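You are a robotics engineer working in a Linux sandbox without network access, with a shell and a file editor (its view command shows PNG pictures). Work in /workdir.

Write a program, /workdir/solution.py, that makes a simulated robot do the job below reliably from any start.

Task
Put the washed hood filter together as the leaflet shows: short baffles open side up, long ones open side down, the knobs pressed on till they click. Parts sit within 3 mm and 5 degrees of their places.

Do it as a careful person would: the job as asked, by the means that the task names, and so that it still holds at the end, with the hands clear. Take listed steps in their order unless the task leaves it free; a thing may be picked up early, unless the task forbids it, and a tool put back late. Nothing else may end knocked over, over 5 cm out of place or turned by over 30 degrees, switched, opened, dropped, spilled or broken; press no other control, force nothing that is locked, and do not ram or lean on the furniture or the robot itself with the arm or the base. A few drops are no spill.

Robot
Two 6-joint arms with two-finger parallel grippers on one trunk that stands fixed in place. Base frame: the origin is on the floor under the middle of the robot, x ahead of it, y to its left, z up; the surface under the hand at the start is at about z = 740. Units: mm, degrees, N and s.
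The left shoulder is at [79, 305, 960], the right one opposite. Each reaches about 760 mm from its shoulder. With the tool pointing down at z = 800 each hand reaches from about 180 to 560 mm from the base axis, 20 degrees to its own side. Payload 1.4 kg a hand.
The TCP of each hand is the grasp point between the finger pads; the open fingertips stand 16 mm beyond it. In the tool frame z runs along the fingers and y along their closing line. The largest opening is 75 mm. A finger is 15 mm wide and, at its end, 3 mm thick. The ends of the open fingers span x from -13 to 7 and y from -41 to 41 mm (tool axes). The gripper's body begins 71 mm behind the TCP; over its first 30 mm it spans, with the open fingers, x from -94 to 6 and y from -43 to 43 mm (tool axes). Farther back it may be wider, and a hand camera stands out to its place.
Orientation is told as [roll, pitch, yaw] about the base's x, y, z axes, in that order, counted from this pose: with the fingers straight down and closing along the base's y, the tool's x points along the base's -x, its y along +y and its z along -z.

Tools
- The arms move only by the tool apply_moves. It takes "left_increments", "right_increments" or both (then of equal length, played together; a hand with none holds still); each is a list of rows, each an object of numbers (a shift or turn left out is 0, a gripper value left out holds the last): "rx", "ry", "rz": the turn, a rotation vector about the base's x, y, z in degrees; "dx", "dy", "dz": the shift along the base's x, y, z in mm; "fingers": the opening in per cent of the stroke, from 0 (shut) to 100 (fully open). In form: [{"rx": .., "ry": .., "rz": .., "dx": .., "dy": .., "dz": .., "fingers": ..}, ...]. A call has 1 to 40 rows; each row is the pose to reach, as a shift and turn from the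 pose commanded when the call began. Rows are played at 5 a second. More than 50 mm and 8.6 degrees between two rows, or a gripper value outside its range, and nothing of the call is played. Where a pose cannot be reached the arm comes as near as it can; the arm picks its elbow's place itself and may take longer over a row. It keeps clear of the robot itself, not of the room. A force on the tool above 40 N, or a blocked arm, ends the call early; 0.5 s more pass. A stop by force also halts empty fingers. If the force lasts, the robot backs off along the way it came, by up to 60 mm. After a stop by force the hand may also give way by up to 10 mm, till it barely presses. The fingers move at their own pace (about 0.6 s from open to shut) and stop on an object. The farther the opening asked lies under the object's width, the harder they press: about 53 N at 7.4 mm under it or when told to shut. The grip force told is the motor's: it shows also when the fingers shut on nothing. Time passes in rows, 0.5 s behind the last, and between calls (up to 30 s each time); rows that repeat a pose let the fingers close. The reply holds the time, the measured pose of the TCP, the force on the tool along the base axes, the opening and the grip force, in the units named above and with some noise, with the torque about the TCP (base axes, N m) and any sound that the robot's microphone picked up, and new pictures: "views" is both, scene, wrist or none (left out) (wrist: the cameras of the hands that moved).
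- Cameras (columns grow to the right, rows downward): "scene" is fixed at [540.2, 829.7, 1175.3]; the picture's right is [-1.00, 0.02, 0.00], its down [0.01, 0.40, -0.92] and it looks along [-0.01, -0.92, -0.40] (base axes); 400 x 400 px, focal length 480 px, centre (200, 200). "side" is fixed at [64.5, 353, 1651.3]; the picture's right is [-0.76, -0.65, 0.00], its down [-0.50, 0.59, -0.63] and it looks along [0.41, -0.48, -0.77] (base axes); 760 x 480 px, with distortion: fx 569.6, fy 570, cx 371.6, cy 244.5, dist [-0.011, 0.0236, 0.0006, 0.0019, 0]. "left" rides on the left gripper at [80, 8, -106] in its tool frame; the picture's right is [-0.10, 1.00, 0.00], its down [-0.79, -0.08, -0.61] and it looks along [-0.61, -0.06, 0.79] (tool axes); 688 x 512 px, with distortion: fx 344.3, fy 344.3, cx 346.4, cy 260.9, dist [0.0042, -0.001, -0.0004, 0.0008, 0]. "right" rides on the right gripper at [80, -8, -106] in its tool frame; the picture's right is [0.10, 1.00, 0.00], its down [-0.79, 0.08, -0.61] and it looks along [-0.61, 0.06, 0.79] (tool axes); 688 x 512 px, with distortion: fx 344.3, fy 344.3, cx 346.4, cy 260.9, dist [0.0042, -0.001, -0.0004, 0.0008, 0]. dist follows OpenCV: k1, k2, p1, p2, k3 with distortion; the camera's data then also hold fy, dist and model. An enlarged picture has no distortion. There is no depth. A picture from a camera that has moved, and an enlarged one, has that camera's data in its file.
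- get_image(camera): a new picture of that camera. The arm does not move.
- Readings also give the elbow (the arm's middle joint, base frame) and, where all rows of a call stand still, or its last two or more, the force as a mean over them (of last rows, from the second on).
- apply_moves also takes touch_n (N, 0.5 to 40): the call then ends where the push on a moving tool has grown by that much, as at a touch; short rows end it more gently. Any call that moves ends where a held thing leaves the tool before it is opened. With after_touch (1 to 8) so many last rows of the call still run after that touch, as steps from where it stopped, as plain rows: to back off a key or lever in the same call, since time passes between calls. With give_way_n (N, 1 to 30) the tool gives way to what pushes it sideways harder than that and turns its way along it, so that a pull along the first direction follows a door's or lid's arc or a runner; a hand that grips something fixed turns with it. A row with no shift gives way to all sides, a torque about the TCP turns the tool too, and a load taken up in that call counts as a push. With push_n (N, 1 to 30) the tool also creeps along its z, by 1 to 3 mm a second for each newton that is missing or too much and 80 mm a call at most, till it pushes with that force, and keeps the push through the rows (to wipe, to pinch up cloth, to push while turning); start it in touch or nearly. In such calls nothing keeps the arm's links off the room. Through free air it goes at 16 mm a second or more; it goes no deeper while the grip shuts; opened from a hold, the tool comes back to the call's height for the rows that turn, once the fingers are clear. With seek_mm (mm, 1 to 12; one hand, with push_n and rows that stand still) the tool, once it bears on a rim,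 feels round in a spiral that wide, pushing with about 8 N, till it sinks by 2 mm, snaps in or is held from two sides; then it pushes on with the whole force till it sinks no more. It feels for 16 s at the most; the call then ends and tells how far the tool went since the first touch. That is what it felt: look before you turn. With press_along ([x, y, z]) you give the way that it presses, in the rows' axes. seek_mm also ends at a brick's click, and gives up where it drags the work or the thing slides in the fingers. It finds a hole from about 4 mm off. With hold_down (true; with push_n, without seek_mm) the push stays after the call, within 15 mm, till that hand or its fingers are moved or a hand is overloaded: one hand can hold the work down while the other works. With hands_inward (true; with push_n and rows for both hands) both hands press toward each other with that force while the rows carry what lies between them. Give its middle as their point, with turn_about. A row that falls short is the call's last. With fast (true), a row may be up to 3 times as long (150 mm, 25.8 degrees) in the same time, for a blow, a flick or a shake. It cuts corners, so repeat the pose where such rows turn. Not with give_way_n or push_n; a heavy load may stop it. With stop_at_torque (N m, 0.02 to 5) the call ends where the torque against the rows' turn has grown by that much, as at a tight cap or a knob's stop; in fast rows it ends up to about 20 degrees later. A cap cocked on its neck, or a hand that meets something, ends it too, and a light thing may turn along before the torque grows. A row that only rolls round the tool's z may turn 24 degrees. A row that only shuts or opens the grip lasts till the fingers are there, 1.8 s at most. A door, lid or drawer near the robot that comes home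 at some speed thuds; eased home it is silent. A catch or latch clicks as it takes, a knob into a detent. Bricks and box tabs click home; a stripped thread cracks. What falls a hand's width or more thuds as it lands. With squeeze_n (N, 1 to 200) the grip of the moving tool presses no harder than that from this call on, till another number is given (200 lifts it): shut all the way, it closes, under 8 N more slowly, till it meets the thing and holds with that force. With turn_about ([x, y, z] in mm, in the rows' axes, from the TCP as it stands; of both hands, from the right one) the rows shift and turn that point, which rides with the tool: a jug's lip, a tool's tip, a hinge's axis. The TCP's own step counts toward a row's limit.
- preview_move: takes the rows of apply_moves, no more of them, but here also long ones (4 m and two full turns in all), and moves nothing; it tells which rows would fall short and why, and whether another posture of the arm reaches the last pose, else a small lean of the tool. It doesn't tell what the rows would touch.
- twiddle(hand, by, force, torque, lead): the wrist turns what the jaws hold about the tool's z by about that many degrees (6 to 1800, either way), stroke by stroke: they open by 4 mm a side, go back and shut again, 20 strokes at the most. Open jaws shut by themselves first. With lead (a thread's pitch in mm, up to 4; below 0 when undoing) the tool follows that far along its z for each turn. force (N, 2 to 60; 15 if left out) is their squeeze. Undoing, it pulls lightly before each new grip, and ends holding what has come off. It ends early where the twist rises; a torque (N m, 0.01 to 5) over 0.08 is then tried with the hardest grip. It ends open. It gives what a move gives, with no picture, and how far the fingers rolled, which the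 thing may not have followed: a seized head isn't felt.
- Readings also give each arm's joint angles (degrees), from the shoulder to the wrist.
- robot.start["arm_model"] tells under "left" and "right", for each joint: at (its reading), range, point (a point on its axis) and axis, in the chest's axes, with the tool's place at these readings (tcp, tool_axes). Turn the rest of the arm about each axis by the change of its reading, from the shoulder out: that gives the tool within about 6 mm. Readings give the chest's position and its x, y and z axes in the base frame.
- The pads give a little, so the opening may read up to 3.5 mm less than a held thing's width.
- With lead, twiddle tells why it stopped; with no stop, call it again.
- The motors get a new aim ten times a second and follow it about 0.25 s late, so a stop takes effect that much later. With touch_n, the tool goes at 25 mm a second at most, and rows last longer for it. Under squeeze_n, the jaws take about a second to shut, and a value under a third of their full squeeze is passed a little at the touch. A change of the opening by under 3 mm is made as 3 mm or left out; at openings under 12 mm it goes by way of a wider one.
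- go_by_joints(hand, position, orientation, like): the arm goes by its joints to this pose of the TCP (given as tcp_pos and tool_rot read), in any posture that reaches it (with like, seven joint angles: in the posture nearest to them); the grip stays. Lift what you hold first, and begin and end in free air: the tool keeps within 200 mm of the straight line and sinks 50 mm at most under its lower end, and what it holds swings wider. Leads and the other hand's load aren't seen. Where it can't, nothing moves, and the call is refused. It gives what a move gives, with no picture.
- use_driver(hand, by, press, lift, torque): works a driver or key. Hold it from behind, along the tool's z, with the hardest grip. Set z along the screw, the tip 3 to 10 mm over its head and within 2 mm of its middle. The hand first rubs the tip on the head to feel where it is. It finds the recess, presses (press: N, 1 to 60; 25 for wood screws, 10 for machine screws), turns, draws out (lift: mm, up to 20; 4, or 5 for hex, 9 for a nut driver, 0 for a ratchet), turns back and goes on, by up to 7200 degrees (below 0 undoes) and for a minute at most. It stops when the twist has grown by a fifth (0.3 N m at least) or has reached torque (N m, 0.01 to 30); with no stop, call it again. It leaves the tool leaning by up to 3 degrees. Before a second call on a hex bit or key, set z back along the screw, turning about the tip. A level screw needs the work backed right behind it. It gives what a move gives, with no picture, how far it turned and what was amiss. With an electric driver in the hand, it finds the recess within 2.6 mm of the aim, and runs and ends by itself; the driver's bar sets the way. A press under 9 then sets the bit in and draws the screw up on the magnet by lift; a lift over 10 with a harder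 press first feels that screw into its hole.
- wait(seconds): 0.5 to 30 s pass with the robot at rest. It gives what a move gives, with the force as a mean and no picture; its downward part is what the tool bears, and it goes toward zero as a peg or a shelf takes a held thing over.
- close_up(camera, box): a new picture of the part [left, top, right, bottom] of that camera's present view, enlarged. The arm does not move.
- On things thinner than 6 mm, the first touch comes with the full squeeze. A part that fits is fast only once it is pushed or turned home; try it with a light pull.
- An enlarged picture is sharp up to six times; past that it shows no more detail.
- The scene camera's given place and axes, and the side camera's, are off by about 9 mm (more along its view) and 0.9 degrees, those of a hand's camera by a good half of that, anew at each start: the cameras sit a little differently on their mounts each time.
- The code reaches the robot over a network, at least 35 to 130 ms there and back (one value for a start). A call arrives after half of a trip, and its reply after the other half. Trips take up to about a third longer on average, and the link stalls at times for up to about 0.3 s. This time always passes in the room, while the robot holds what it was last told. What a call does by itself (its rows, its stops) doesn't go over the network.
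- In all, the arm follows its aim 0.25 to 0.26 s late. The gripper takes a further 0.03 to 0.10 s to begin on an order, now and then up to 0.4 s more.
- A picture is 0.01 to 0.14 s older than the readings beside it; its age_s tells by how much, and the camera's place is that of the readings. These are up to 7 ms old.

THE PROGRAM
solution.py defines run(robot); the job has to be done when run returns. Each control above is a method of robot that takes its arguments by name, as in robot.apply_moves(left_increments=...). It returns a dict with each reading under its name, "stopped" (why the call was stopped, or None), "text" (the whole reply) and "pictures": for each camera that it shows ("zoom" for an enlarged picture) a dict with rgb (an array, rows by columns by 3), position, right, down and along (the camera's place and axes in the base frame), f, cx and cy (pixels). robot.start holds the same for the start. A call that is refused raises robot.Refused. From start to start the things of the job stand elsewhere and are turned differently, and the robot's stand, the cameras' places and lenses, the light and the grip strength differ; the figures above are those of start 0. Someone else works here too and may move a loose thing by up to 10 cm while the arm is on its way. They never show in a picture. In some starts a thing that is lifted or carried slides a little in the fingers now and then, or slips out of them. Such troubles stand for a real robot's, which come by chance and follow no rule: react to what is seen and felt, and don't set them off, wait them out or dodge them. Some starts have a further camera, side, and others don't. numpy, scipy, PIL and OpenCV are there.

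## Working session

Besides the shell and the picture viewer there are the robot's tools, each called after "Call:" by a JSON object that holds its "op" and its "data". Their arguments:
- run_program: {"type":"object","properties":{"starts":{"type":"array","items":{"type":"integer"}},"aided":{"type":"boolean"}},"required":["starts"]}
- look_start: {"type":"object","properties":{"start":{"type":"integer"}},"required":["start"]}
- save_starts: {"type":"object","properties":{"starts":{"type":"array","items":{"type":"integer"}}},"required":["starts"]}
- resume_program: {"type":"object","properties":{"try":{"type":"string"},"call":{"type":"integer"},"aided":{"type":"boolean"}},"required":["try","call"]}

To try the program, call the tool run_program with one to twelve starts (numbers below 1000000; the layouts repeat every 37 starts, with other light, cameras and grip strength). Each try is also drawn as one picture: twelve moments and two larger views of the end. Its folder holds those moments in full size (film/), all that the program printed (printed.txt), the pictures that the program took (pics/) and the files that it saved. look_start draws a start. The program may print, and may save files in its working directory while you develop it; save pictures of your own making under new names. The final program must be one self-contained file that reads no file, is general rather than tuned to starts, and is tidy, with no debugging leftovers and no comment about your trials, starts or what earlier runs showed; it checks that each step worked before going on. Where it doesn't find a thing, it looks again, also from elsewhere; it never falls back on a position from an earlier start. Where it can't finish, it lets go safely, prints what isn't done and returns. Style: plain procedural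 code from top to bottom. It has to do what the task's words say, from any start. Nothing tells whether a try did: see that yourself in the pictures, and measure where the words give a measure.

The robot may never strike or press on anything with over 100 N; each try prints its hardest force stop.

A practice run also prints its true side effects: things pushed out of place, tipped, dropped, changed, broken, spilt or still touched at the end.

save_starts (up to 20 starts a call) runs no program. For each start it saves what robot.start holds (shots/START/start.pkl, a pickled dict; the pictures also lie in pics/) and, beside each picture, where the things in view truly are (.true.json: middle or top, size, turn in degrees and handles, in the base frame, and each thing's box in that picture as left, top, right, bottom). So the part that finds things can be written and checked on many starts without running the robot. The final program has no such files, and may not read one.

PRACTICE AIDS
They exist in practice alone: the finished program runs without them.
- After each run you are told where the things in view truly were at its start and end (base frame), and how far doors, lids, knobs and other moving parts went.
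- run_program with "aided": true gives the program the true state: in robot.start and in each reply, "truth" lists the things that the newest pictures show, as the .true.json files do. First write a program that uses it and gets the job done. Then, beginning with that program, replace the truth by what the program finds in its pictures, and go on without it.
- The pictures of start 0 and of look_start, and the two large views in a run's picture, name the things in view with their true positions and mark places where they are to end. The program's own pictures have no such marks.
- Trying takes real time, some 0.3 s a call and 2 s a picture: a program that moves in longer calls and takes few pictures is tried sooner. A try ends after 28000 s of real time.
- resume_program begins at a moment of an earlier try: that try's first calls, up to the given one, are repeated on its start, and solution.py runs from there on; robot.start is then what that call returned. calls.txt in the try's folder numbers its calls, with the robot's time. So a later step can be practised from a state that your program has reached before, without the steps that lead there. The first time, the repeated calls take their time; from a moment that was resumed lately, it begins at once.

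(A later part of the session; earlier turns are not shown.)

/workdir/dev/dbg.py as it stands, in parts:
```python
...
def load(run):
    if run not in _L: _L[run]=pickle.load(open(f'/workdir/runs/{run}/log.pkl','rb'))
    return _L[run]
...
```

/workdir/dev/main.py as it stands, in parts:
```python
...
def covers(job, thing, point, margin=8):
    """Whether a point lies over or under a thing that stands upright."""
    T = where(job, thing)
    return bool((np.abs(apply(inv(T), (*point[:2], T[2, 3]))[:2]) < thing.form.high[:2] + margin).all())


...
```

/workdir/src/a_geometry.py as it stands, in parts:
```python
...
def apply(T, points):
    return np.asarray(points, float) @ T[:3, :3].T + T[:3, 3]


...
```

```bash
cd /workdir; cat dev/wrap.py dev/ed.py dev/fa.py dev/pv.py dev/t3.py dev/summ.py
```

```text
"""dev wrapper: logs calls, tracks and plans"""
import sys, pickle, time, traceback, numpy as np, cv2
np.set_printoptions(precision=1,suppress=True,linewidth=200)
class Proxy:
    def __init__(s,robot,log):
        s.r=robot; s.start=robot.start; s.Refused=robot.Refused; s.log=log; s.n=0; s.keep('start',{},robot.start)
    def keep(s,name,kw,r):
        d=dict(r); d['pictures']={c:{**p,'rgb':cv2.imencode('.png',p['rgb'],[cv2.IMWRITE_PNG_COMPRESSION,1])[1]} for c,p in (r.get('pictures') or {}).items() if c in('left','right','zoom')}
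        s.log['calls'].append((name,kw,d))
    def __getattr__(s,name):
        def f(**kw):
            if s.n>s.log.get('cap',900): raise SystemError('call cap')
            t0=time.time(); cutk=None
            if name=='apply_moves' and s.log.get('drop') is not None:
                (key,rows),=kw.items(); u=s.log.pop('drop'); cutk=int(min(len(rows),4+u*(len(rows)-2))); w=s.log['calls'][-1][2][key.split('_')[0]+'_width']
                kw={key:[dict(x,fingers=(w+22)/.75) if i>=cutk-2 else x for i,x in enumerate(rows[:cutk])]}; s.r.apply_moves(**kw); s.log['say'](f"   INJECT row {cutk} of {len(rows)}"); kw={key:[{'fingers':0}]}
            r=getattr(s.r,name)(**kw)
            if cutk: r=dict(r,stopped='injected: the held thing left the tool')
            s.log.setdefault('dt',[]).append((name,time.time()-t0,r.get('t'))); s.n+=1; s.keep(name,kw,r)
            if r.get('stopped'): s.log['say'](f"   STOP {r['stopped']}")
            for l in r.get('text','').splitlines():
                if not l.startswith(('stops so far','stopped in','left_','right_','chest','t:','taken','left joints','right joints')) and l.strip(): s.log['say']('   TEXT '+l[:260]); continue
                if 'sound' in l.lower() or 'click' in l.lower() or 'thud' in l.lower(): s.log['say']('   HEARD '+l[:150])
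            return r
        return f
def instrument(m,log,robot):
    say=log['say']; G={}
    def wrap(name,before=None,after=None):
        f=getattr(m,name,None)
        if f is None: return
        def g(*a,**k):
            if before: before(*a,**k)
            r=f(*a,**k)
            if after: after(r,*a,**k)
            return r
        setattr(m,name,g)
    nm=lambda job,t:f"{t.kind}{[i for i,x in enumerate(job.things) if x is t][0]}"
    wrap('begin',after=lambda r,*a:log.__setitem__('job',r))
    wrap('fit',after=lambda r,shot,form,T,prior,screens=():G.update(fit=(r,T,prior,screens)))
    def tr(r,job,shot,thing,found=None,*a,**k):
        f,T,prior,scr=G['fit']; f=found or f; d=m.between(T,f.pose)
        log['tracks'].append(dict(call=robot.n,kind=thing.kind,name=nm(job,thing),T0=T,T=f.pose,score=f.score,ok=r,prior=prior,cov=f.covariance,held=thing.holder if thing.holder in m.HANDS else None,hand=shot.hand,scr=[(s,p,g) for s,p,g in scr],world=m.where(job,thing),frame=job.frame.pose,state=job.state.copy()))
        if f.score>0 or thing is not job.frame: say(f"     #{len(log['tracks'])-1} {shot.hand[0]} {nm(job,thing)}{'*' if thing.holder in m.HANDS else ''} {'ok' if r else 'NO'} {f.score:.2f} {d if found is None else 'new'}")
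    wrap('track',after=tr)
    def snap(r,job,hand): log.setdefault('snaps',{})[robot.n]=pickle.dumps(dict(things=[{k:v for k,v in vars(t).items() if k!='form'} for t in job.things],state=job.state,cov=np.float32(job.covariance) if any(t.lost for t in job.things) else None))
    wrap('photo',after=snap)
    def st(r,job,hand,T,*a,**k): say(f"    settle n={robot.n-G['n']} {m.between(T,m.tool(job,hand))[:3]@T[:3,:3].T}")
    wrap('settle',lambda *a,**k:G.update(n=robot.n),st)
    def gdesc(g): return f"g={g[:3,3]} z={g[:3,2]*10}"
    inframe=lambda job,t:m.between(job.frame.pose,m.where(job,t))
    wrap('pick',lambda job,t,p:say(f" pick {p.hand} {nm(job,t)} at {m.where(job,t)[:3,3]} up={m.where(job,t)[2,2]:.2f} {gdesc(p.grasp)} price {p.price:.1f}"),lambda r,job,t,p:say(f"  picked {r} w={job.reply[p.hand+'_width']}"))
    for n in('put_in','put_by'): wrap(n,lambda job,t,p,*a,n=n:say(f" {n} {nm(job,t)} to {(a[0] if a else p.goal)[:3,3]}"),lambda r,job,t,p,*a:say(f"  put {inframe(job,t)} lost={t.lost} holder={t.holder}"))
    def lu(r,job,t,p,goal,h,*a): say(f"   lined {r} "+str(m.between(m.raised(job.frame.pose@goal,h),m.where(job,t)))+" sd "+str(np.sqrt(np.diag(job.covariance)[t.slot])))
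    wrap('line_up',after=lu)
    rnd=np.random.default_rng(int(abs(robot.start['left_tcp_pos'][0])*10)+getattr(m,'SEED',0))
    def inj(r,job,t,p):
        if r and G.get('dropped') is not t and rnd.random()<getattr(m,'DROP',{}).get(t.kind,0): log['drop']=rnd.random()**.7; G['dropped']=t
    wrap('pick',after=inj)
    off=lambda job,hand,T:(m.tool(job,hand)-T)[:3,3]
    wrap('lower',after=lambda r,job,hand,T,*a:say(f"   lowered {r} {off(job,hand,T)} F={job.reply[hand+'_wrist_force']}"))
    wrap('press_on',after=lambda r,job,hand,T:say(f"   pressed {r} {off(job,hand,T)} F={job.reply[hand+'_wrist_force']}"))
    def mv(r,job,hand,P,opening=None,force=None):
        if force is not None: say(f"    force {np.array(force)} at {m.tool(job,hand)[:3,3]} off {off(job,hand,P[-1])} F={job.reply[hand+'_wrist_force']}")
        elif np.max(np.abs(job.arms[hand].trim))>1.75: say(f"    TRIM {hand} {job.arms[hand].trim}")
    wrap('move',after=mv)
    def wr(r,job,t,T):
        if np.abs(r-T).max()>.01: say(f"    TILT {m.between(T,r)}")
    wrap('within_reach',after=wr)
    wrap('drag',lambda job,t,p:say(f" drag {p.hand} {nm(job,t)} at {t.pose[:3,3]} by {p.pull} price {p.price:.1f}"))
    wrap('search',lambda job,t,near,*a:say(f" SEARCH {nm(job,t)} near {near}"),lambda r,job,t,*a:say(f"  FOUND {r} {m.between(np.eye(4),m.where(job,t)) if r else ''}"))
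    wrap('fill',lambda job,k,P,*a:say(f"FILL {k} {P[:3,3]} t={job.reply['t']:.0f}"),lambda r,*a:log['res'].append(bool(r)))
    wrap('review',after=lambda r,job,k:say(f"REVIEW {k} {r} "+' '.join(str(m.between(t.place,t.pose)[:3]) for t in job.things if t.kind==k and t.place is not None)))
    wrap('survey',after=lambda r,job:say(f"SURVEY {len(r)} "+' '.join(f"{t.kind[0]}{t.pose[:2,3].round()}" for t in m.known(job))))
def go(m,robot,entry=None):
    log=dict(calls=[],tracks=[],res=[]); out=open('trace.txt','w',buffering=1); t0=time.time()
    px=None
    log['say']=lambda s:print(f"{px.n if px else 0:4d} {s}",file=out)
    px=Proxy(robot,log); instrument(m,log,px)
    try: (entry or m.run)(px)
    except Exception: log['say'](traceback.format_exc()); print(traceback.format_exc()[-600:])
    finally:
        print('res',''.join('+' if r else '-' for r in log['res']),'calls',px.n,'real',round(time.time()-t0),'in calls',round(sum(d[1] for d in log.get('dt',[]))),'cpu',round(time.process_time())); log.pop('say'); job=log.pop('job',None)
        if job is not None: job.robot=None; job.reply=None; log['job']=job
        pickle.dump(log,open('log.pkl','wb'))
A,B,C,D=['/workdir/src/'+x for x in('a_geometry.py','b_vision.py','c_motion.py','d_job.py')]
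W='/workdir/dev/wrap.py'
def sub(f,a,b):
    s=open(f).read(); assert s.count(a)>=1,(f,a); open(f,'w').write(s.replace(a,b))
def cut(f,a,b,new):
    s=open(f).read(); i=s.index(a); j=s.index(b,i) if b else len(s); open(f,'w').write(s[:i]+new+s[j:])
F='/workdir/src/b_w_find.py'
# replay find_again at a photo
from dbg import *
import sys
def restore(run,n):
    L=load(run); job,shot=at(run,n); S=pickle.loads(L['snaps'][n]); job.state=S['state']
    if S['cov'] is not None: job.covariance=np.float64(S['cov'])
    for t,d in zip(job.things,S['things']): vars(t).update(d); t.form=m.SHAPES[t.kind]
    return job,shot
if __name__=='__main__':
    ims=[]
    for a in sys.argv[1:]:
        run,n=a.split(':'); n=int(n); job,shot=restore(run,n); m.track(job,shot,job.frame)
        th=[t for t in job.things if t.lost][0]; F=m.fit; R=[]
        def fit(*a,**k): r=F(*a,**k); R.append((r,a)); return r
        m.fit=fit; t0=time.time(); m.find_again(job,shot,th); m.fit=F; eye=m.camera(job,shot.hand)
        print(a,th.kind,'clarity',round(job.arms[shot.hand].clarity,2),'lost',th.lost,m.between(np.eye(4),th.pose).round(),round(time.time()-t0,1))
        for r,a in sorted(R,key=lambda r:-r[0].score)[:5]: print('   ',round(r.score,2),m.between(np.eye(4),eye@r.pose).round(),round((eye@r.pose)[2,2],2))
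        ims.append(draw(shot,[(th.form,m.inv(eye)@th.pose,[],(0,0,255) if th.lost else (0,255,0))])[::-1,::-1].copy())
    grid(ims,2)
from dbg import *
import sys
run=sys.argv[1]; L=load(run); ims=[]
P=photos(run)
for n in map(int,sys.argv[2:]):
    n=min(P,key=lambda p:abs(p-n)); shot=m.shot_of(picture(L,n))
    im=draw(shot,[(m.SHAPES[u['kind']],u['T'],u['scr'],(0,255,0) if u['ok'] else (0,0,255)) for u in L['tracks'] if u['call']==n and u['score']>0],1,.85)[::-1,::-1].copy()
    cv2.putText(im,f"{run} {n}",(5,18),0,.6,(0,255,255),2); ims.append(im)
grid(ims,2)
# planner dry run on true layouts
from dbg import *
import lay,sys
N={'frame':'filter frame','short':'short baffle','long':'long baffle','bar':'clamp bar','knob':'black snap knob'}
class R:
    def __init__(s,st): s.start=st
def setup(i):
    st=pickle.load(open(f'../shots/{i}/start.pkl','rb')); job=m.begin(R(st)); L=lay.layout(i)
    for kind in N:
        for th,t in zip([t for t in job.things if t.kind==kind],L[N[kind]]):
            th.home=th.pose=m.pose((*t['centre'][:2],744),(0,0,t['yaw']+(0 if kind=='bar' else 90))); th.lost=False
    return job
if __name__=='__main__':
  for i in map(int,sys.argv[1:]):
    job=setup(i); t0=time.time(); p=m.frame_drag_plan(job); o=f'F{m.norm(p.pull):.0f}({p.hand[0]}{p.price:.0f})'; job.frame.pose=m.pose(p.pull)@job.frame.pose
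    for kind,places in m.PLACES.items():
        supply=np.mean([t.pose[:3,3] for t in m.known(job) if t.kind==kind],axis=0); o+=' | '
        for place in sorted(places,key=lambda P:-m.norm((job.frame.pose@P)[:3,3]-supply)):
            th=min([t for t in job.things if t.kind==kind and t.place is None],key=lambda t:t.pose[0,3]); o+=' '
            for k in range(4):
                p=m.route(job,th,th.pose,place)
                if p.price>8 and kind in('short','long') and not m.covers(job,job.frame,th.pose[:3,3]):
                    d=m.drag_plan(job,th,place)
                    if d.price<p.price: th.pose=m.pose(d.pull)@th.pose; o+=f'd{m.norm(d.pull):.0f}'; continue
                o+=f'{p.hand[0].upper()}{p.price:.0f}'
                if p.price==np.inf or m.norm((p.goal-job.frame.pose@place)[:3,3])<1: break
                th.pose=p.goal
            th.pose=job.frame.pose@place; th.place=place
    print(i,o,round(time.time()-t0),flush=True)
import json,glob,pickle,sys,os
for s in sorted(int(x) for x in os.listdir('shots')):
    st=pickle.load(open(f'shots/{s}/start.pkl','rb'))
    th={}
    for f in glob.glob(f'shots/{s}/pics/*.true.json'):
        for t in json.load(open(f))['things']:
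            th[(t['name'],tuple(t['centre']))]=t
    print('== start',s,[c for c in ('scene','side','left','right') if c in st['pictures']], 'L',st['left_tcp_pos'],'R',st['right_tcp_pos'],'chest',st['chest position'], 'scene',st['pictures']['scene']['position'], st['pictures']['scene']['rgb'].shape)
    names=sorted(set(k[0] for k in th))
    for n in names:
        l=[t for k,t in th.items() if k[0]==n]
        print('   ',n,l[0]['size'],l[0]['foot_top_z'],[(int(t['centre'][0]),int(t['centre'][1]),int(t['yaw']),t['tilt']) for t in l])
```

```bash
cd /workdir/dev; cat dbg.py ds.py ev.py; ls cases | tr '\n' ' '; ls ../runs | tr '\n' ' '
```

```text
import main as m, numpy as np, cv2, pickle, time
np.set_printoptions(precision=2,suppress=True,linewidth=170)
def draw(shot,items,scale=1,gamma=1):
    im=np.uint8(255*np.clip(shot.rgb[:,:,::-1]/255,0,1)**gamma); im=cv2.resize(im,None,fx=scale,fy=scale,interpolation=cv2.INTER_CUBIC)
    for form,T,scr,col in items:
        i=m.visible(shot,form,T,scr); u=m.pixels(shot,m.apply(T,form.points[i]))
        for q in (u+.5)*scale-.5: cv2.circle(im,(int(q[0]*16),int(q[1]*16)),9,col,-1,cv2.LINE_AA,4)
    return im
def grid(ims,n,name='/workdir/dev/m.png'):
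    ims=list(ims)
    while len(ims)%n: ims.append(ims[0]*0)
    cv2.imwrite(name,np.vstack([np.hstack(ims[i:i+n]) for i in range(0,len(ims),n)]))
_L={}
def load(run):
    if run not in _L: _L[run]=pickle.load(open(f'/workdir/runs/{run}/log.pkl','rb'))
    return _L[run]
def picture(L,n):
    p=dict(list(L['calls'][n][2]['pictures'].values())[0]); p['rgb']=cv2.imdecode(p['rgb'],1); return p
def show(run,ids,crop=None,scale=1,n=2,gamma=.8,both=True,flip=True):
    ims=[]
    for i in ids:
        r,i=i if isinstance(i,tuple) else (run,i)
        L=load(r); t=L['tracks'][i]; shot=m.shot_of(picture(L,t['call'])); items=[]
        for u in L['tracks']:
            if u['call']==t['call'] and (u is t or both and u['ok']): items.append((m.SHAPES[u['kind']],u['T'],u['scr'],(0,255,0) if u is t else (255,255,0)))
        im=draw(shot,items,scale,gamma)
        if crop: im=im[int(crop[1]*scale):int(crop[3]*scale),int(crop[0]*scale):int(crop[2]*scale)]
        if flip: im=im[::-1,::-1].copy()
        cv2.putText(im,f"#{i} {t['score']:.2f}",(5,18),0,.6,(0,255,255),2); ims.append(im)
    grid(ims,n)
def plot(x,y,title='',c=None,xl=None,yl=None,size=(240,200),line=False):
    x=np.array(x,float);y=np.array(y,float); W,H=size; im=np.full((H,W,3),255,np.uint8)
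    xl=xl or (x.min()-1e-6,x.max()+1e-6); yl=yl or (y.min()-1e-6,y.max()+1e-6)
    X=lambda v:int((v-xl[0])/(xl[1]-xl[0])*(W-10)+5); Y=lambda v:int(H-5-(v-yl[0])/(yl[1]-yl[0])*(H-10))
    cv2.line(im,(X(0),0),(X(0),H),(200,200,200)); cv2.line(im,(0,Y(0)),(W,Y(0)),(200,200,200)); cv2.rectangle(im,(0,0),(W-1,H-1),(0,0,0))
    c=np.zeros(len(x)) if c is None else (np.array(c)-np.min(c))/(np.ptp(c)+1e-9)
    for a,b,k in zip(x,y,c): cv2.circle(im,(X(a),Y(b)),2,(int(255*(1-k)),0,int(255*k)),-1)
    cv2.putText(im,title,(3,12),0,.4,(0,100,0),1); return im
def refit(run,ids,crop=None,scale=1,n=2,form=None):
    ims=[];L=load(run)
    for i in ids:
        t=L['tracks'][i]; shot=m.shot_of(picture(L,t['call'])); F=form or m.SHAPES[t['kind']]; f=m.fit(shot,F,t['T0'],t['prior'],t['scr'])
        im=draw(shot,[(F,f.pose,t['scr'],(0,255,0))],scale,.9); print(i,round(f.score,2),m.between(t['T0'],f.pose),np.sqrt(np.diag(t['prior'])))
        if crop: im=im[int(crop[1]*scale):int(crop[3]*scale),int(crop[0]*scale):int(crop[2]*scale)]
        im=im[::-1,::-1].copy(); cv2.putText(im,f"#{i} {f.score:.2f}",(5,18),0,.6,(0,255,255),2); ims.append(im)
    grid(ims,n)
def at(run,n):
    L=load(run); job=L['job']; k=n
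    while 'left_tcp_pos' not in L['calls'][k][2]: k-=1
    job.reply=L['calls'][k][2]; shot=m.shot_of(picture(L,n)); shot.hand=L['calls'][n][1]['camera']
    return job,shot
def photos(run): return [n for n,c in enumerate(load(run)['calls']) if c[0]=='get_image']
# build the data set of search pictures: ds.py RUNPREFIX..
from dbg import *
from fa import restore
import glob,re,os,sys,copy,dbg
N={'frame':'filter frame','short':'short baffle','long':'long baffle','bar':'clamp bar','knob':'black snap knob'}
os.makedirs('cases',exist_ok=True)
for f in sorted(sum([glob.glob(f'../runs/{p}*/trace.txt') for p in sys.argv[1:]],[])):
    run=f.split('/')[2]; T=open(f).read().splitlines()
    if not any('SEARCH' in l and 'frame' not in l for l in T): continue
    L=load(run); a=None; prev='moved'
    for l in T+['9999 FOUND']:
        if 'STOP' in l and ('left' in l): prev='drop'
        if ' SEARCH' in l[:14]: a=(int(l[:4]),l.split()[2])
        if 'FOUND' in l and a:
            b=int(l[:4])
            for n in [n for n in photos(run) if a[0]<n<=b][:4] if not a[1].startswith('frame') else []:
                job,shot=restore(run,n); i=int(re.sub(r'\D','',a[1])); th=job.things[i]
                if th.pose is None: continue
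                for t in job.things:
                    for k,v in dict(match=np.inf,fast=False).items(): vars(t).setdefault(k,v)
                others=[m.middle(m.where(job,t),t) for t in m.known(job) if t.kind==th.kind]
                tr=[t for t in L['calls'][n][2].get('truth',[]) if t['name']==N[th.kind] and all(m.norm(o-t['centre'])>9 for o in others)]
                tr=min(tr,key=lambda t:m.norm(th.pose[:3,3]-t['centre']),default=None)
                j=copy.copy(job); j.things=[m.Record(**{k:v for k,v in vars(t).items() if k!='form'}) for t in job.things]; j.frame=j.things[0]; j.reply={k:v for k,v in job.reply.items() if k!='pictures'}
                ft=[t for c in L['calls'][:n+1] for t in c[2].get('truth',[]) if t['name']==N['frame']][-1:]
                if tr and ft:
                    F=job.frame.pose; a0=(m.heading(F)-ft[0]['yaw']-90+90)%180-90; R=m.spin(z=a0); c=m.apply(R,np.subtract(tr['centre'],ft[0]['centre']))+F[:3,3]+(0,0,19); tr=dict(tr,centre=c.round(),yaw=round(tr['yaw']+a0))
                pickle.dump(dict(job=j,pic=L['calls'][n][2]['pictures'],hand=shot.hand,i=i,truth=tr,why=prev),open(f'cases/{run}_{n}.pkl','wb'))
                print(run,n,prev,a[1],tr and (tr['centre'],tr['yaw'],tr['tilt']))
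            a=None; prev='moved'
    dbg._L.clear()
# evaluate find_again on the cases: ev.py [pattern..]
import os; os.environ['OMP_NUM_THREADS']='1'; os.environ['OPENBLAS_NUM_THREADS']='1'
from dbg import *
import glob,sys
cv2.setNumThreads(1)
def case(f):
    c=pickle.load(open(f,'rb')); job=c['job']
    for t in job.things: t.form=m.SHAPES[t.kind]
    p=dict(list(c['pic'].values())[0]); p['rgb']=cv2.imdecode(p['rgb'],1); shot=m.shot_of(p); shot.hand=c['hand']
    if not job.frame.lost: m.track(job,shot,job.frame)
    return job,shot,job.things[c['i']],c['truth']
def err(T,th,tr):
    if tr is None: return 'notruth',False
    d=m.middle(T,th)-tr['centre']; tilt=np.degrees(np.arccos(np.clip(T[2,2],-1,1)))
    y=tr['yaw']+(0 if th.kind=='bar' else 90); dy=0 if th.kind=='knob' or tr['tilt']>30 and tr['tilt']<150 else (m.heading(T)-y+90)%180-90
    return f"d={d.round()} yaw {dy:.0f} tilt {tilt:.0f}/{tr['tilt']}", m.norm(d)<20 and abs(dy)<8 and abs(tilt-tr['tilt'])<25
def one(f):
    job,shot,th,tr=case(f); t0=time.time(); m.find_again(job,shot,th); eye=m.camera(job,shot.hand)
    e,ok=err(th.pose,th,tr); st='miss' if th.lost else 'ok' if ok else 'WRONG'
    im=draw(shot,[] if th.lost else [(th.form,m.inv(eye)@th.pose,[],(0,255,0) if ok else (0,0,255))],1,.9)
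    if tr: cv2.circle(im,tuple(int(v) for v in m.pixels(shot,m.apply(m.inv(eye),[tr['centre']]))[0]),5,(255,0,255),1)
    im=im[::-1,::-1].copy(); n=os.path.basename(f)[:-4]; cv2.putText(im,n+' '+st,(5,18),0,.6,(0,255,255),2)
    return n,th.kind,st,e if not th.lost else '',round(time.time()-t0),getattr(shot,'note',''),im
if __name__=='__main__':
    import multiprocessing as mp
    fs=sorted(sum([glob.glob(f'cases/{p}.pkl') for p in sys.argv[1:] or ['*']],[]))
    with mp.Pool(2) as P: R=P.map(one,fs,1)
    for r in R:
        if r[2]!='ok' or len(R)<13: print(*r[:6])
    print({s:sum(r[2]==s for r in R) for s in('ok','miss','WRONG')},'mean s',np.mean([r[4] for r in R]))
    pickle.dump(R,open('ev.pkl','wb'))
    bad=[r[6] for r in R if r[2]!='ok' or len(R)<7]
    if bad: grid([b[130:] if len(bad)>6 else b for b in bad[:12]],3 if len(bad)>4 else 2)
011_start0_39.pkl 011_start14_98.pkl 011_start1_144.pkl 011_start4_112.pkl 011_start4_195.pkl 011_start5_120.pkl 011_start5_151.pkl 011_start5_160.pkl 011_start5_286.pkl 011_start5_446.pkl 011_start5_472.pkl 011_start8_132.pkl 011_start9_57.pkl 011_start9_86.pkl 013_start0_174.pkl 013_start0_387.pkl 013_start0_435.pkl 013_start0_547.pkl 013_start0_670.pkl 013_start0_674.pkl 013_start14_126.pkl 013_start14_169.pkl 013_start1_150.pkl 013_start5_130.pkl 013_start5_167.pkl 013_start5_55.pkl 013_start7_133.pkl 013_start7_317.pkl 013_start7_609.pkl 013_start7_732.pkl 013_start8_147.pkl 013_start8_157.pkl 013_start8_325.pkl 013_start9_138.pkl 013_start9_156.pkl 013_start9_190.pkl 013_start9_207.pkl 013_start9_362.pkl 013_start9_581.pkl 013_start9_93.pkl 015_start0_168.pkl 015_start0_259.pkl 015_start0_290.pkl 015_start0_31.pkl 015_start11_149.pkl 015_start11_285.pkl 015_start11_316.pkl 015_start11_96.pkl 015_start14_135.pkl 015_start14_166.pkl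 015_start14_327.pkl 015_start14_374.pkl 015_start18_154.pkl 015_start18_364.pkl 015_start1_144.pkl 015_start1_175.pkl 015_start1_258.pkl 015_start1_290.pkl 015_start1_306.pkl 015_start5_118.pkl 015_start5_140.pkl 015_start5_288.pkl 015_start5_70.pkl 015_start7_123.pkl 015_start7_269.pkl 015_start9_110.pkl 015_start9_157.pkl 015_start9_173.pkl 015_start9_189.pkl 015_start9_202.pkl 015_start9_324.pkl 015_start9_497.pkl 015_start9_502.pkl 015_start9_507.pkl 015_start9_77.pkl 016_start10_36.pkl 016_start10_38.pkl 016_start10_45.pkl 017_start10_38.pkl 017_start10_40.pkl 017_start12_140.pkl 017_start12_220.pkl 017_start12_305.pkl 017_start12_337.pkl 017_start12_366.pkl 017_start12_369.pkl 017_start12_374.pkl 017_start12_377.pkl 017_start12_38.pkl 017_start12_380.pkl 017_start12_383.pkl 017_start12_65.pkl 017_start14_129.pkl 017_start14_164.pkl 017_start14_195.pkl 017_start14_200.pkl 017_start14_204.pkl 017_start14_208.pkl 017_start14_328.pkl 017_start14_333.pkl 017_start19_110.pkl 017_start19_146.pkl 017_start19_221.pkl 017_start19_249.pkl 017_start19_288.pkl 017_start19_361.pkl 017_start19_405.pkl 017_start19_446.pkl 017_start19_449.pkl 017_start2_109.pkl 017_start2_142.pkl 017_start2_232.pkl 017_start2_283.pkl 017_start2_315.pkl 017_start3_130.pkl 017_start3_223.pkl 017_start3_254.pkl 017_start3_264.pkl 017_start3_373.pkl 017_start3_406.pkl 017_start3_55.pkl 017_start4_139.pkl 017_start4_171.pkl 017_start4_201.pkl 017_start6_153.pkl 017_start6_182.pkl 017_start6_216.pkl 017_start6_233.pkl 017_start6_249.pkl 017_start6_54.pkl 017_start6_98.pkl 002_start0 003_start0 004_start0 004_start17 004_start9 005_start3 006_start15 007_start3 007_start5 008_start10 008_start2 008_start3 008_start6 009_start6 010_start113 010_start117 010_start121 010_start123 010_start124 010_start3 010_start4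 010_start8 011_start0 011_start1 011_start11 011_start14 011_start4 011_start5 011_start8 011_start9 012_start5 013_start0 013_start1 013_start11 013_start14 013_start5 013_start7 013_start8 013_start9 014_start7 015_start0 015_start1 015_start11 015_start14 015_start18 015_start5 015_start7 015_start9 016_start10 016_start12 016_start14 016_start19 016_start2 016_start3 016_start4 016_start6 017_start10 017_start12 017_start14 017_start19 017_start2 017_start3 017_start4 017_start6 018_start2 
```

```bash
cd /workdir/dev; cat > ls1.py <<'X'
import pickle,glob,os
from dbg import *
for f in sorted(glob.glob('cases/*.pkl')):
    c=pickle.load(open(f,'rb')); th=c['job'].things[c['i']]; tr=c['truth']
    if c['why']=='drop' or (tr and tr['tilt']>3):
        onf=tr and m.covers(c['job'],c['job'].frame,np.array(tr['centre']))
        print(os.path.basename(f)[:-4],c['why'],th.kind,tr and (tr['centre'].astype(int).tolist(),tr['yaw'],tr['tilt']),'FRAME' if onf else '')
X
python ls1.py; grep -l "left the" ../runs/01[0-5]*/trace.txt | xargs grep -h -B6 "left the" | cut -c1-200 | grep -v "^ *[0-9]* *#" | head -60
```

```text
  74     settle n=1 [ 0.1 -0.8  1. ]
  76     settle n=1 [ 0.1  0.3 -0.3]
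  77   picked True w=5.1
  77  put left bar10 to [-88.7  -0.   22.7] (True,)
  78    STOP stopped in row 4 (left hand): the held thing left the tool; the commanded pose is now the measured one
  78    TEXT stopped in row 4 (left hand): the held thing left the tool; the commanded pose is now the measured one
--
  31     settle n=3 [ 1.5 -1.   0.6]
  34     settle n=2 [ 0.4 -0.1 -0.3]
  35   picked True w=0.7
  35  put_in short2 to [   0.  -104.1    3.5] final=True
  36    STOP stopped in row 4 (right hand): the held thing left the tool; the commanded pose is now the measured one
--
  50     settle n=1 [ 0.  -0.5  0.2]
  53     settle n=2 [-0.1 -0.3 -0.2]
  54   picked True w=1.0
  54  put_in short4 to [ -0.  -52.1   3.5] final=True
  55    STOP stopped in row 13 (left hand): the held thing left the tool; the commanded pose is now the measured one
--
  48     settle n=2 [0.9 0.1 0.9]
  51     settle n=2 [ 0.7  1.  -0.3]
  52   picked True w=0.7
  52  put_in short4 to [  -0.  -104.1    3.5] final=True
  53    STOP stopped in row 9 (right hand): the held thing left the tool; the commanded pose is now the measured one
--
 151     settle n=2 [-0.3 -0.5 -0.5]
 153     settle n=1 [-0.1 -1.4 -0.4]
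 154   picked True w=0.7
 154  put_in short4 to [  0.  104.1   3.5] final=True
 155    STOP stopped in row 7 (left hand): the held thing left the tool; the commanded pose is now the measured one
--
  63     settle n=1 [0.7 0.7 0.4]
  66     settle n=2 [-1.   0.7 -0.6]
  67   picked True w=0.7
  67  put_in short5 to [  0.  -52.1   3.5]
  68    STOP stopped in row 11 (left hand): the held thing left the tool; the commanded pose is now the measured oneTraceback (most recent call last):
  File "/workdir/dev/ls1.py", line 6, in <module>
    onf=tr and m.covers(c['job'],c['job'].frame,np.array(tr['centre']))
               ~~~~~~~~^^^^^^^^^^^^^^^^^^^^^^^^^^^^^^^^^^^^^^^^^^^^^^^^
  File "/workdir/dev/main.py", line 580, in covers
    return bool((np.abs(apply(inv(T), (*point[:2], T[2, 3]))[:2]) < thing.form.high[:2] + margin).all())
                                                                    ^^^^^^^^^^
AttributeError: 'types.SimpleNamespace' object has no attribute 'form'
```

```bash
cd /workdir/dev; sed -i "s/    if c\['why'\]/    for t in c['job'].things: t.form=m.SHAPES[t.kind]\n    if c['why']/" ls1.py; python ls1.py | awk '{k=$3 $4 $5 $6; if(k!=p) print; p=k}'
```

```text
011_start0_39 drop short ([392, 274, 750], 3, 0) 
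011_start5_446 drop knob ([406, -292, 754], -109, 0) 
011_start9_57 drop short ([589, 260, 758], -45, 6) 
013_start0_670 moved bar ([507, -23, 772], -87, 103) FRAME
013_start0_674 moved bar ([506, -24, 772], -88, 103) FRAME
013_start14_169 moved short ([570, 474, 762], 14, 90) 
013_start5_167 moved short ([637, 360, 761], 1, 90) 
013_start5_55 drop short ([604, -55, 763], -77, 17) FRAME
013_start7_732 moved knob ([726, 169, 751], -98, 88) 
013_start8_157 drop short ([530, 357, 749], -10, 0) 
013_start9_190 drop short ([592, 394, 750], -4, 0) 
015_start5_70 drop short ([559, 252, 761], -29, 5) 
016_start10_36 drop short ([507, 266, 759], -45, 7) 
016_start10_45 moved short ([506, 266, 759], -45, 7) 
017_start10_38 drop short ([504, 258, 769], -32, 4) 
017_start12_305 drop bar ([458, 109, 800], -91, 0) FRAME
017_start12_337 drop knob ([633, 245, 785], -50, 0) FRAME
017_start12_366 drop knob ([508, -17, 772], -48, 77) FRAME
017_start12_369 drop knob ([508, -16, 772], -48, 77) FRAME
017_start12_374 moved knob ([507, -17, 772], -48, 77) FRAME
017_start12_377 moved knob ([507, -16, 772], -48, 77) FRAME
017_start12_38 drop short ([551, 39, 768], -84, 2) FRAME
017_start12_380 moved knob ([507, -16, 772], -48, 77) FRAME
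017_start12_65 drop short ([541, 233, 767], -52, 2) FRAME
017_start14_195 drop long ([557, -73, 757], -75, 38) 
017_start14_208 moved long ([557, -72, 757], -75, 38) 
017_start14_328 moved long ([580, -63, 759], -74, 44) 
017_start19_221 drop long ([555, -31, 772], 91, 0) FRAME
017_start19_288 drop bar ([435, -28, 760], -90, 18) 
017_start19_361 drop bar ([401, 14, 762], -89, 0) 
017_start19_405 drop knob ([397, -50, 754], -50, 0) 
017_start19_446 drop knob ([521, 5, 773], -102, 54) FRAME
017_start19_449 drop knob ([520, 4, 773], -102, 54) FRAME
017_start2_109 drop short ([545, 206, 768], -59, 18) FRAME
017_start2_232 drop long ([549, -98, 766], -53, 17) 
017_start2_283 drop long ([564, -282, 750], -5, 0) 
017_start3_223 drop long ([588, -284, 756], -21, 3) 
017_start3_264 drop long ([577, -226, 758], -68, 6) 
017_start3_373 drop knob ([561, 72, 777], -40, 0) FRAME
017_start3_406 drop knob ([425, -288, 754], -104, 0) 
017_start3_55 drop short ([571, -2, 754], -90, 0) FRAME
017_start4_171 drop long ([515, 43, 764], 88, 22) FRAME
017_start4_201 drop long ([533, -216, 766], 38, 2) 
017_start6_153 drop long ([429, -307, 750], -1, 0) 
017_start6_182 drop long ([514, -201, 760], -28, 6) 
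017_start6_216 drop long ([561, -163, 755], 103, 168) 
017_start6_233 moved long ([567, -309, 750], 178, 180) 
017_start6_249 moved long ([513, -332, 750], -8, 180) 
017_start6_54 drop short ([535, 213, 760], -57, 15) 
017_start6_98 drop short ([524, 95, 754], -87, 0) FRAME
```

```bash
cd /workdir/runs; for s in 2 3 4 6 10 12 14 19; do echo "== $s"; grep -v "^ *[0-9]* *#\|settle\|TEXT\|force" 017_start$s/trace.txt | tail -9 | cut -c1-190; done
```

```text
== 2
 501     TRIM left [ 0.5  1.8  1.8 -1.8 -0.   0.9]
 504     TRIM left [-0.4  1.8 -0.  -1.8 -0.  -0.6]
 505     TRIM left [-0.5  1.8  0.1 -1.8 -0.  -0.7]
 507     TRIM left [-0.6  1.8 -0.4 -1.8  0.  -0.7]
 508     TRIM left [-0.1  1.8 -0.7 -1.8 -0.3 -0.2]
 509     TRIM left [-0.2  1.8 -0.6 -1.8 -0.3 -0.7]
 512     TRIM left [-0.2  1.8 -1.  -1.8 -0.4 -0.4]
 512   picked False w=36.0
 513     TRIM left [ 0.4  1.8  1.8 -1.8  0.2  0.3]
== 3
 448   put [  88.7 -132.2   28.2   -0.     0.    30. ] lost=False holder=frame
 448 FILL knob [ -88.7 -132.2   28.2] t=775
 448  pick right knob14 at [ 412.4 -206.1  744. ] up=1.00 g=[-2.3 -0.6 20.6] z=[ 3.3  0.9 -9.4] price 0.3
 456   picked True w=20.4
 456  put_in knob14 to [ -88.7 -132.2   28.2]
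 464    lined True [ 0.5  0.8  1.9 -0.1  0.  -0.2] sd [0.7 0.2 0.5 0.4 0.4 0.1]
 475    pressed True [0.2 0.5 2.9] F=[4.9, 1.7, -0.7]
 477   put [ -88.7 -132.2   28.2   -0.     0.    30. ] lost=False holder=frame
 477 REVIEW knob True [ 0.  0. -0.] [0. 0. 0.] [-0.  0.  0.] [ 0. -0.  0.]
== 4
 255  pick right long8 at [504.  -48.5 767.5] up=0.89 g=[-30.2   0.   21.2] z=[ 4.7 -0.  -8.8] price 0.9
 266   picked False w=41.2
 266  pick right long8 at [504.6 -48.4 768. ] up=0.89 g=[-30.2  -0.   21.2] z=[ 4.7  0.  -8.8] price 0.9
 276   picked False w=41.9
 276  pick right long8 at [502.1 -48.8 768.7] up=0.88 g=[-30.2   0.   21.2] z=[ 4.7  0.  -8.8] price 0.9
 287   picked False w=41.8
 287  pick right long8 at [502.9 -48.6 768. ] up=0.88 g=[-30.2  -0.   21.2] z=[ 4.7  0.  -8.8] price 0.9
 294     TRIM right [ 0.  -0.3  1.4 -1.8 -0.1  0.3]
 299   picked False w=41.9
== 6
 343   put [   4.4 -355.6   21.7   89.8   83.    53.3] lost=True holder=None
 343  SEARCH long9 near [ 549.6 -312.   765.7]
 345   FOUND True [ 565.1 -313.8  757.4 -123.   130.    -2.6]
 345  pick right long9 at [ 565.1 -313.8  757.4] up=-1.00 g=[-0.  16.2 -9. ] z=[ 0.  0. 10.] price 7.2
 355   picked True w=1.0
 355  put_by long9 to [ 549.6 -312.   765.7]
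 359    lowered True [ 1.7  0.8 -1.1] F=[-1.5, -0.9, 2.8]
 361   put [   4.4 -355.6   21.7   89.8   83.    53.3] lost=True holder=None
 362     TRIM right [-0.2 -1.   0.7  1.8  0.5  0.2]
== 10
  26 FILL short [   0.  -104.1    3.5] t=99
  26  pick left short1 at [385.4 388.9 744.1] up=1.00 g=[ 31.3 -16.2  20.8] z=[-5.7  0.  -8.2] price 1.6
  35   picked True w=0.8
  35  put_in short1 to [   0.  -104.1    3.5]
  35    INJECT row 12 of 25
  36    STOP injected: the held thing left the tool
  36   put [-37.  175.5  65.8  -1.8   3.7  51.7] lost=False holder=left
  36  SEARCH short1 near [522.3 216.  809.5]
  40   FOUND True [507.3 255.8 763.5 152.5  86.1  -0.7]
== 12
  File "solution.py", line 1431, in search
    r=_search(job,thing,near,*a); job.views=-999
  File "solution.py", line 1087, in search
    shot = look_at(job, hand, point)
  File "solution.py", line 1436, in look_at
    if job.views>7: raise SystemError('search too long')
                    ^^^^^^^^^^^^^^^^^^^^^^^^^^^^^^^^^^^^
SystemError: search too long

== 14
 320  put_by long6 to [553.5 -56.5 754.5]
 324    lowered False [ 4.3 -2.1 10.3] F=[5.0, 2.8, 0.5]
 326   put [ -31.6 -156.1   10.3   16.7    0.7   12.7] lost=True holder=None
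 326  SEARCH long6 near [553.5 -56.5 754.5]
 328   FOUND True [575.  130.  754.9  10.3   2.5   3.2]
 328  pick left long6 at [575.  130.  754.9] up=0.98 g=[-30.2   0.   21.2] z=[ 4.7 -0.  -8.8] price 1.0
 331   picked False w=51.0
 331  SEARCH long6 near [574.7 130.2 754.8]
 333   FOUND True [687.5 113.7 771.5  52.5 -36.8 -76.4]
== 19
 433 FILL knob [-88.7 132.2  28.2] t=712
 433  pick right knob13 at [ 366.1 -378.4  743.9] up=1.00 g=[-3.  -3.  19.5] z=[ 4.4  4.4 -7.9] price 1.1
 442   picked True w=20.5
 442  put_in knob13 to [-88.7 132.2  28.2]
 442    INJECT row 23 of 28
 443    STOP injected: the held thing left the tool
 443   put [-50.4  43.2  84.8  -2.9   2.6  45.6] lost=False holder=right
 443  SEARCH knob13 near [502.7  48.7 828.6]
 449   FOUND True [520.2  -3.8 766.2 -42.4  41.9  83.1]
```

```bash
cd /workdir; cat dev/pm2.py | head -50; head -c 3000 runs/018_start2/printed.txt
```

```text
from pm import *
for kind in ('short','long','knob','bar'):
    views=pickle.load(open(f'/tmp/v_{kind}.pkl','rb')); build=globals()[kind]
    views=[v for v in views if fit(v[0][0],model(build(P0[kind]),2),v[1],v[2],v[3],reach=4)[1]>.5 or kind=='knob' and len(seen(v[0][1],model(build(P0[kind]),2),v[1],v[3]))>50 and v is views[0]]
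    import io,contextlib
    with contextlib.redirect_stdout(io.StringIO()):
        par=ba.refine(build,P0[kind],views,fixed=dict(short=('l',),long=('l',),knob=('r1',),bar=('l',))[kind],iters=7,step=2,lam=1)
    print(kind,par)
    M=model(build(par),2); vs=[v for v in views if len(seen(v[0][1],M,v[1],v[3]))>60][-2:]
    ims=[cv2.resize(draw(v[0][1],[(M,v[1],v[3],(0,255,0))]),(516,384)) for v in vs]
    cv2.imwrite(f'm_{kind}.png',np.hstack(ims))
r=lambda k:cv2.imread(f'm_{k}.png')
cv2.imwrite('m.png',np.vstack([np.hstack([r('short'),r('long')[:,516:]]),np.hstack([r('bar'),r('knob')[:,516:]])]))
ims=[]
for i in range(20):
    st=pickle.load(open(f'../shots/{i}/start.pkl','rb')); ims.append(cv2.resize(st['pictures']['left' if i%2 else 'right']['rgb'][:,:,::-1],(275,205),interpolation=cv2.INTER_AREA))
cv2.imwrite('m2.png',np.vstack([np.hstack(ims[i:i+5]) for i in range(0,20,5)]))
every row is in reach
```

```bash
cd /workdir; ls -la runs/018_start2 | head -20; ls -t dev | head -12; grep -n "robot's body\|robot itself\|meet" -r runs/*/trace.txt | cut -c1-230 | awk -F: '{if(c[$1]++<2)print}' | head -20
```

```text
total 1240
drwxr-xr-x  4 agent agent   4096 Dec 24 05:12 .
drwxr-xr-x 67 agent agent   4096 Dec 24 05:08 ..
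-rw-r--r--  1 agent agent  21367 Jan  1  1970 calls.txt
drwxr-xr-x  2 agent agent   4096 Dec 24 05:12 film
-rw-r--r--  1 agent agent 929399 Jan  1  1970 film.png
drwxr-xr-x  2 agent agent   4096 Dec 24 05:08 pics
-rw-r--r--  1 agent agent 223597 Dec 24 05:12 prev.pkl
-rw-r--r--  1 agent agent     22 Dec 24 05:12 printed.txt
-rw-r--r--  1 agent agent  68019 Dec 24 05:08 solution.py
ls1.py
ev1.py
main.py
m.png
ev6.py
ev5.py
ev2.py
ev1.pkl
ev4.py
ev3.py
ed.py
ev0.py
runs/010_start117/trace.txt:102:  73    TEXT left hand out of reach, approached as far as the arm can: row 2 (row 2: the arm would meet the other arm; short by 7.0 mm and 0.0 degrees)
runs/017_start2/trace.txt:477: 405    TEXT left hand out of reach, approached as far as the arm can: row 17 (row 17: the arm would meet the robot's body; short by 3.0 mm and 0.0 degrees)
runs/017_start2/trace.txt:480: 407    TEXT left hand out of reach, approached as far as the arm can: row 1 (row 1: the arm would meet the robot's body; short by 9.0 mm and 0.0 degrees)
```

```bash
cd /workdir; tail -32 runs/018_start2/solution.py; cd dev; cat > q1.py <<'X'
from dbg import *
R=pickle.load(open('../runs/018_start2/prev.pkl','rb')); print(len(R),R[0] if not isinstance(R,dict) else list(R.items())[0])
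X
python q1.py | cut -c1-700
```

```text
    for kind, places in PLACES.items():
        parts = [thing for thing in job.things if thing.kind == kind]
        supply = np.mean([thing.home[:3, 3] for thing in parts], axis=0)
        for _ in range(3):
            for place in sorted(places, key=lambda P: -norm((job.frame.pose @ P)[:3, 3] - supply)):
                if not any(thing.place is place for thing in parts) and not fill(job, kind, place):
                    return f"a part ({kind}) could not be put in its place; the steps after it are left undone"
            if review(job, kind):
                break
    return None


def run(robot):
    job = begin(robot)
    trouble = assemble(job)
    for hand in HANDS:
        park(job, hand)
    print(f"Not done: {trouble}." if trouble else "The filter is assembled.")

def run(robot):
    import pickle
    rnd=np.random.default_rng(0); out=[]
    for hand in HANDS:
        start=read_tool(robot.start,hand); n=0
        while n<450:
            p=np.array([rnd.uniform(230,400),SIDE[hand]*rnd.uniform(-160,300),rnd.uniform(752,800)])
            T=pose(p,(0,0,rnd.uniform(-100,100)))@leaning(rnd.uniform(-10,55))
            if clearance(joints_for(hand,T)).min()<0: continue
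            n+=1
            r=robot.preview_move(**{hand+'_increments':[row_for(start,raised(T,130),None),row_for(start,T,None)]})
            out.append((hand,T,r['text']))
    pickle.dump(out,open('prev.pkl','wb')); print(out[0][2][:400])
900 ('left', array([[  0.09,   0.99,  -0.08, 338.28],
       [  0.73,  -0.12,  -0.68, -35.9 ],
       [ -0.68,   0.  ,  -0.73, 753.97],
       [  0.  ,   0.  ,   0.  ,   1.  ]]), 'every row is in reach')
```

```bash
cd /workdir/dev; cat > q1.py <<'X'
from dbg import *
R=pickle.load(open('../runs/018_start2/prev.pkl','rb'))
bad=np.array(["body" in t for h,T,t in R]); oth=np.array([t!='every row is in reach' for h,T,t in R])&~bad; print(bad.sum(),oth.sum())
def rule(T,x,z): return (m.apply(T,m.BODY_POINTS)[:,[0,2]]<(x,z)).all(1).any()
for x in (160,170,180,190,200):
  for z in (840,860,880):
    p=np.array([rule(T,x,z) for h,T,t in R]); print(x,z,'missed',(bad&~p).sum(),'extra',(p&~bad&~oth).sum(),end=' | ')
  print()
print([(T[:3,3].round(),m.apply(T,(80,0,-106)).round()) for (h,T,t),b in zip(R,bad) if b and not rule(T,180,860)][:8])
X
python q1.py | cut -c1-900
```

```text
132 128
160 840 missed 14 extra 7 | 160 860 missed 9 extra 23 | 160 880 missed 8 extra 37 | 
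170 840 missed 8 extra 24 | 170 860 missed 1 extra 48 | 170 880 missed 1 extra 74 | 
180 840 missed 6 extra 52 | 180 860 missed 0 extra 84 | 180 880 missed 0 extra 113 | 
190 840 missed 5 extra 77 | 190 860 missed 0 extra 127 | 190 880 missed 0 extra 152 | 
200 840 missed 5 extra 112 | 200 860 missed 0 extra 166 | 200 880 missed 0 extra 196 | 
[]
```

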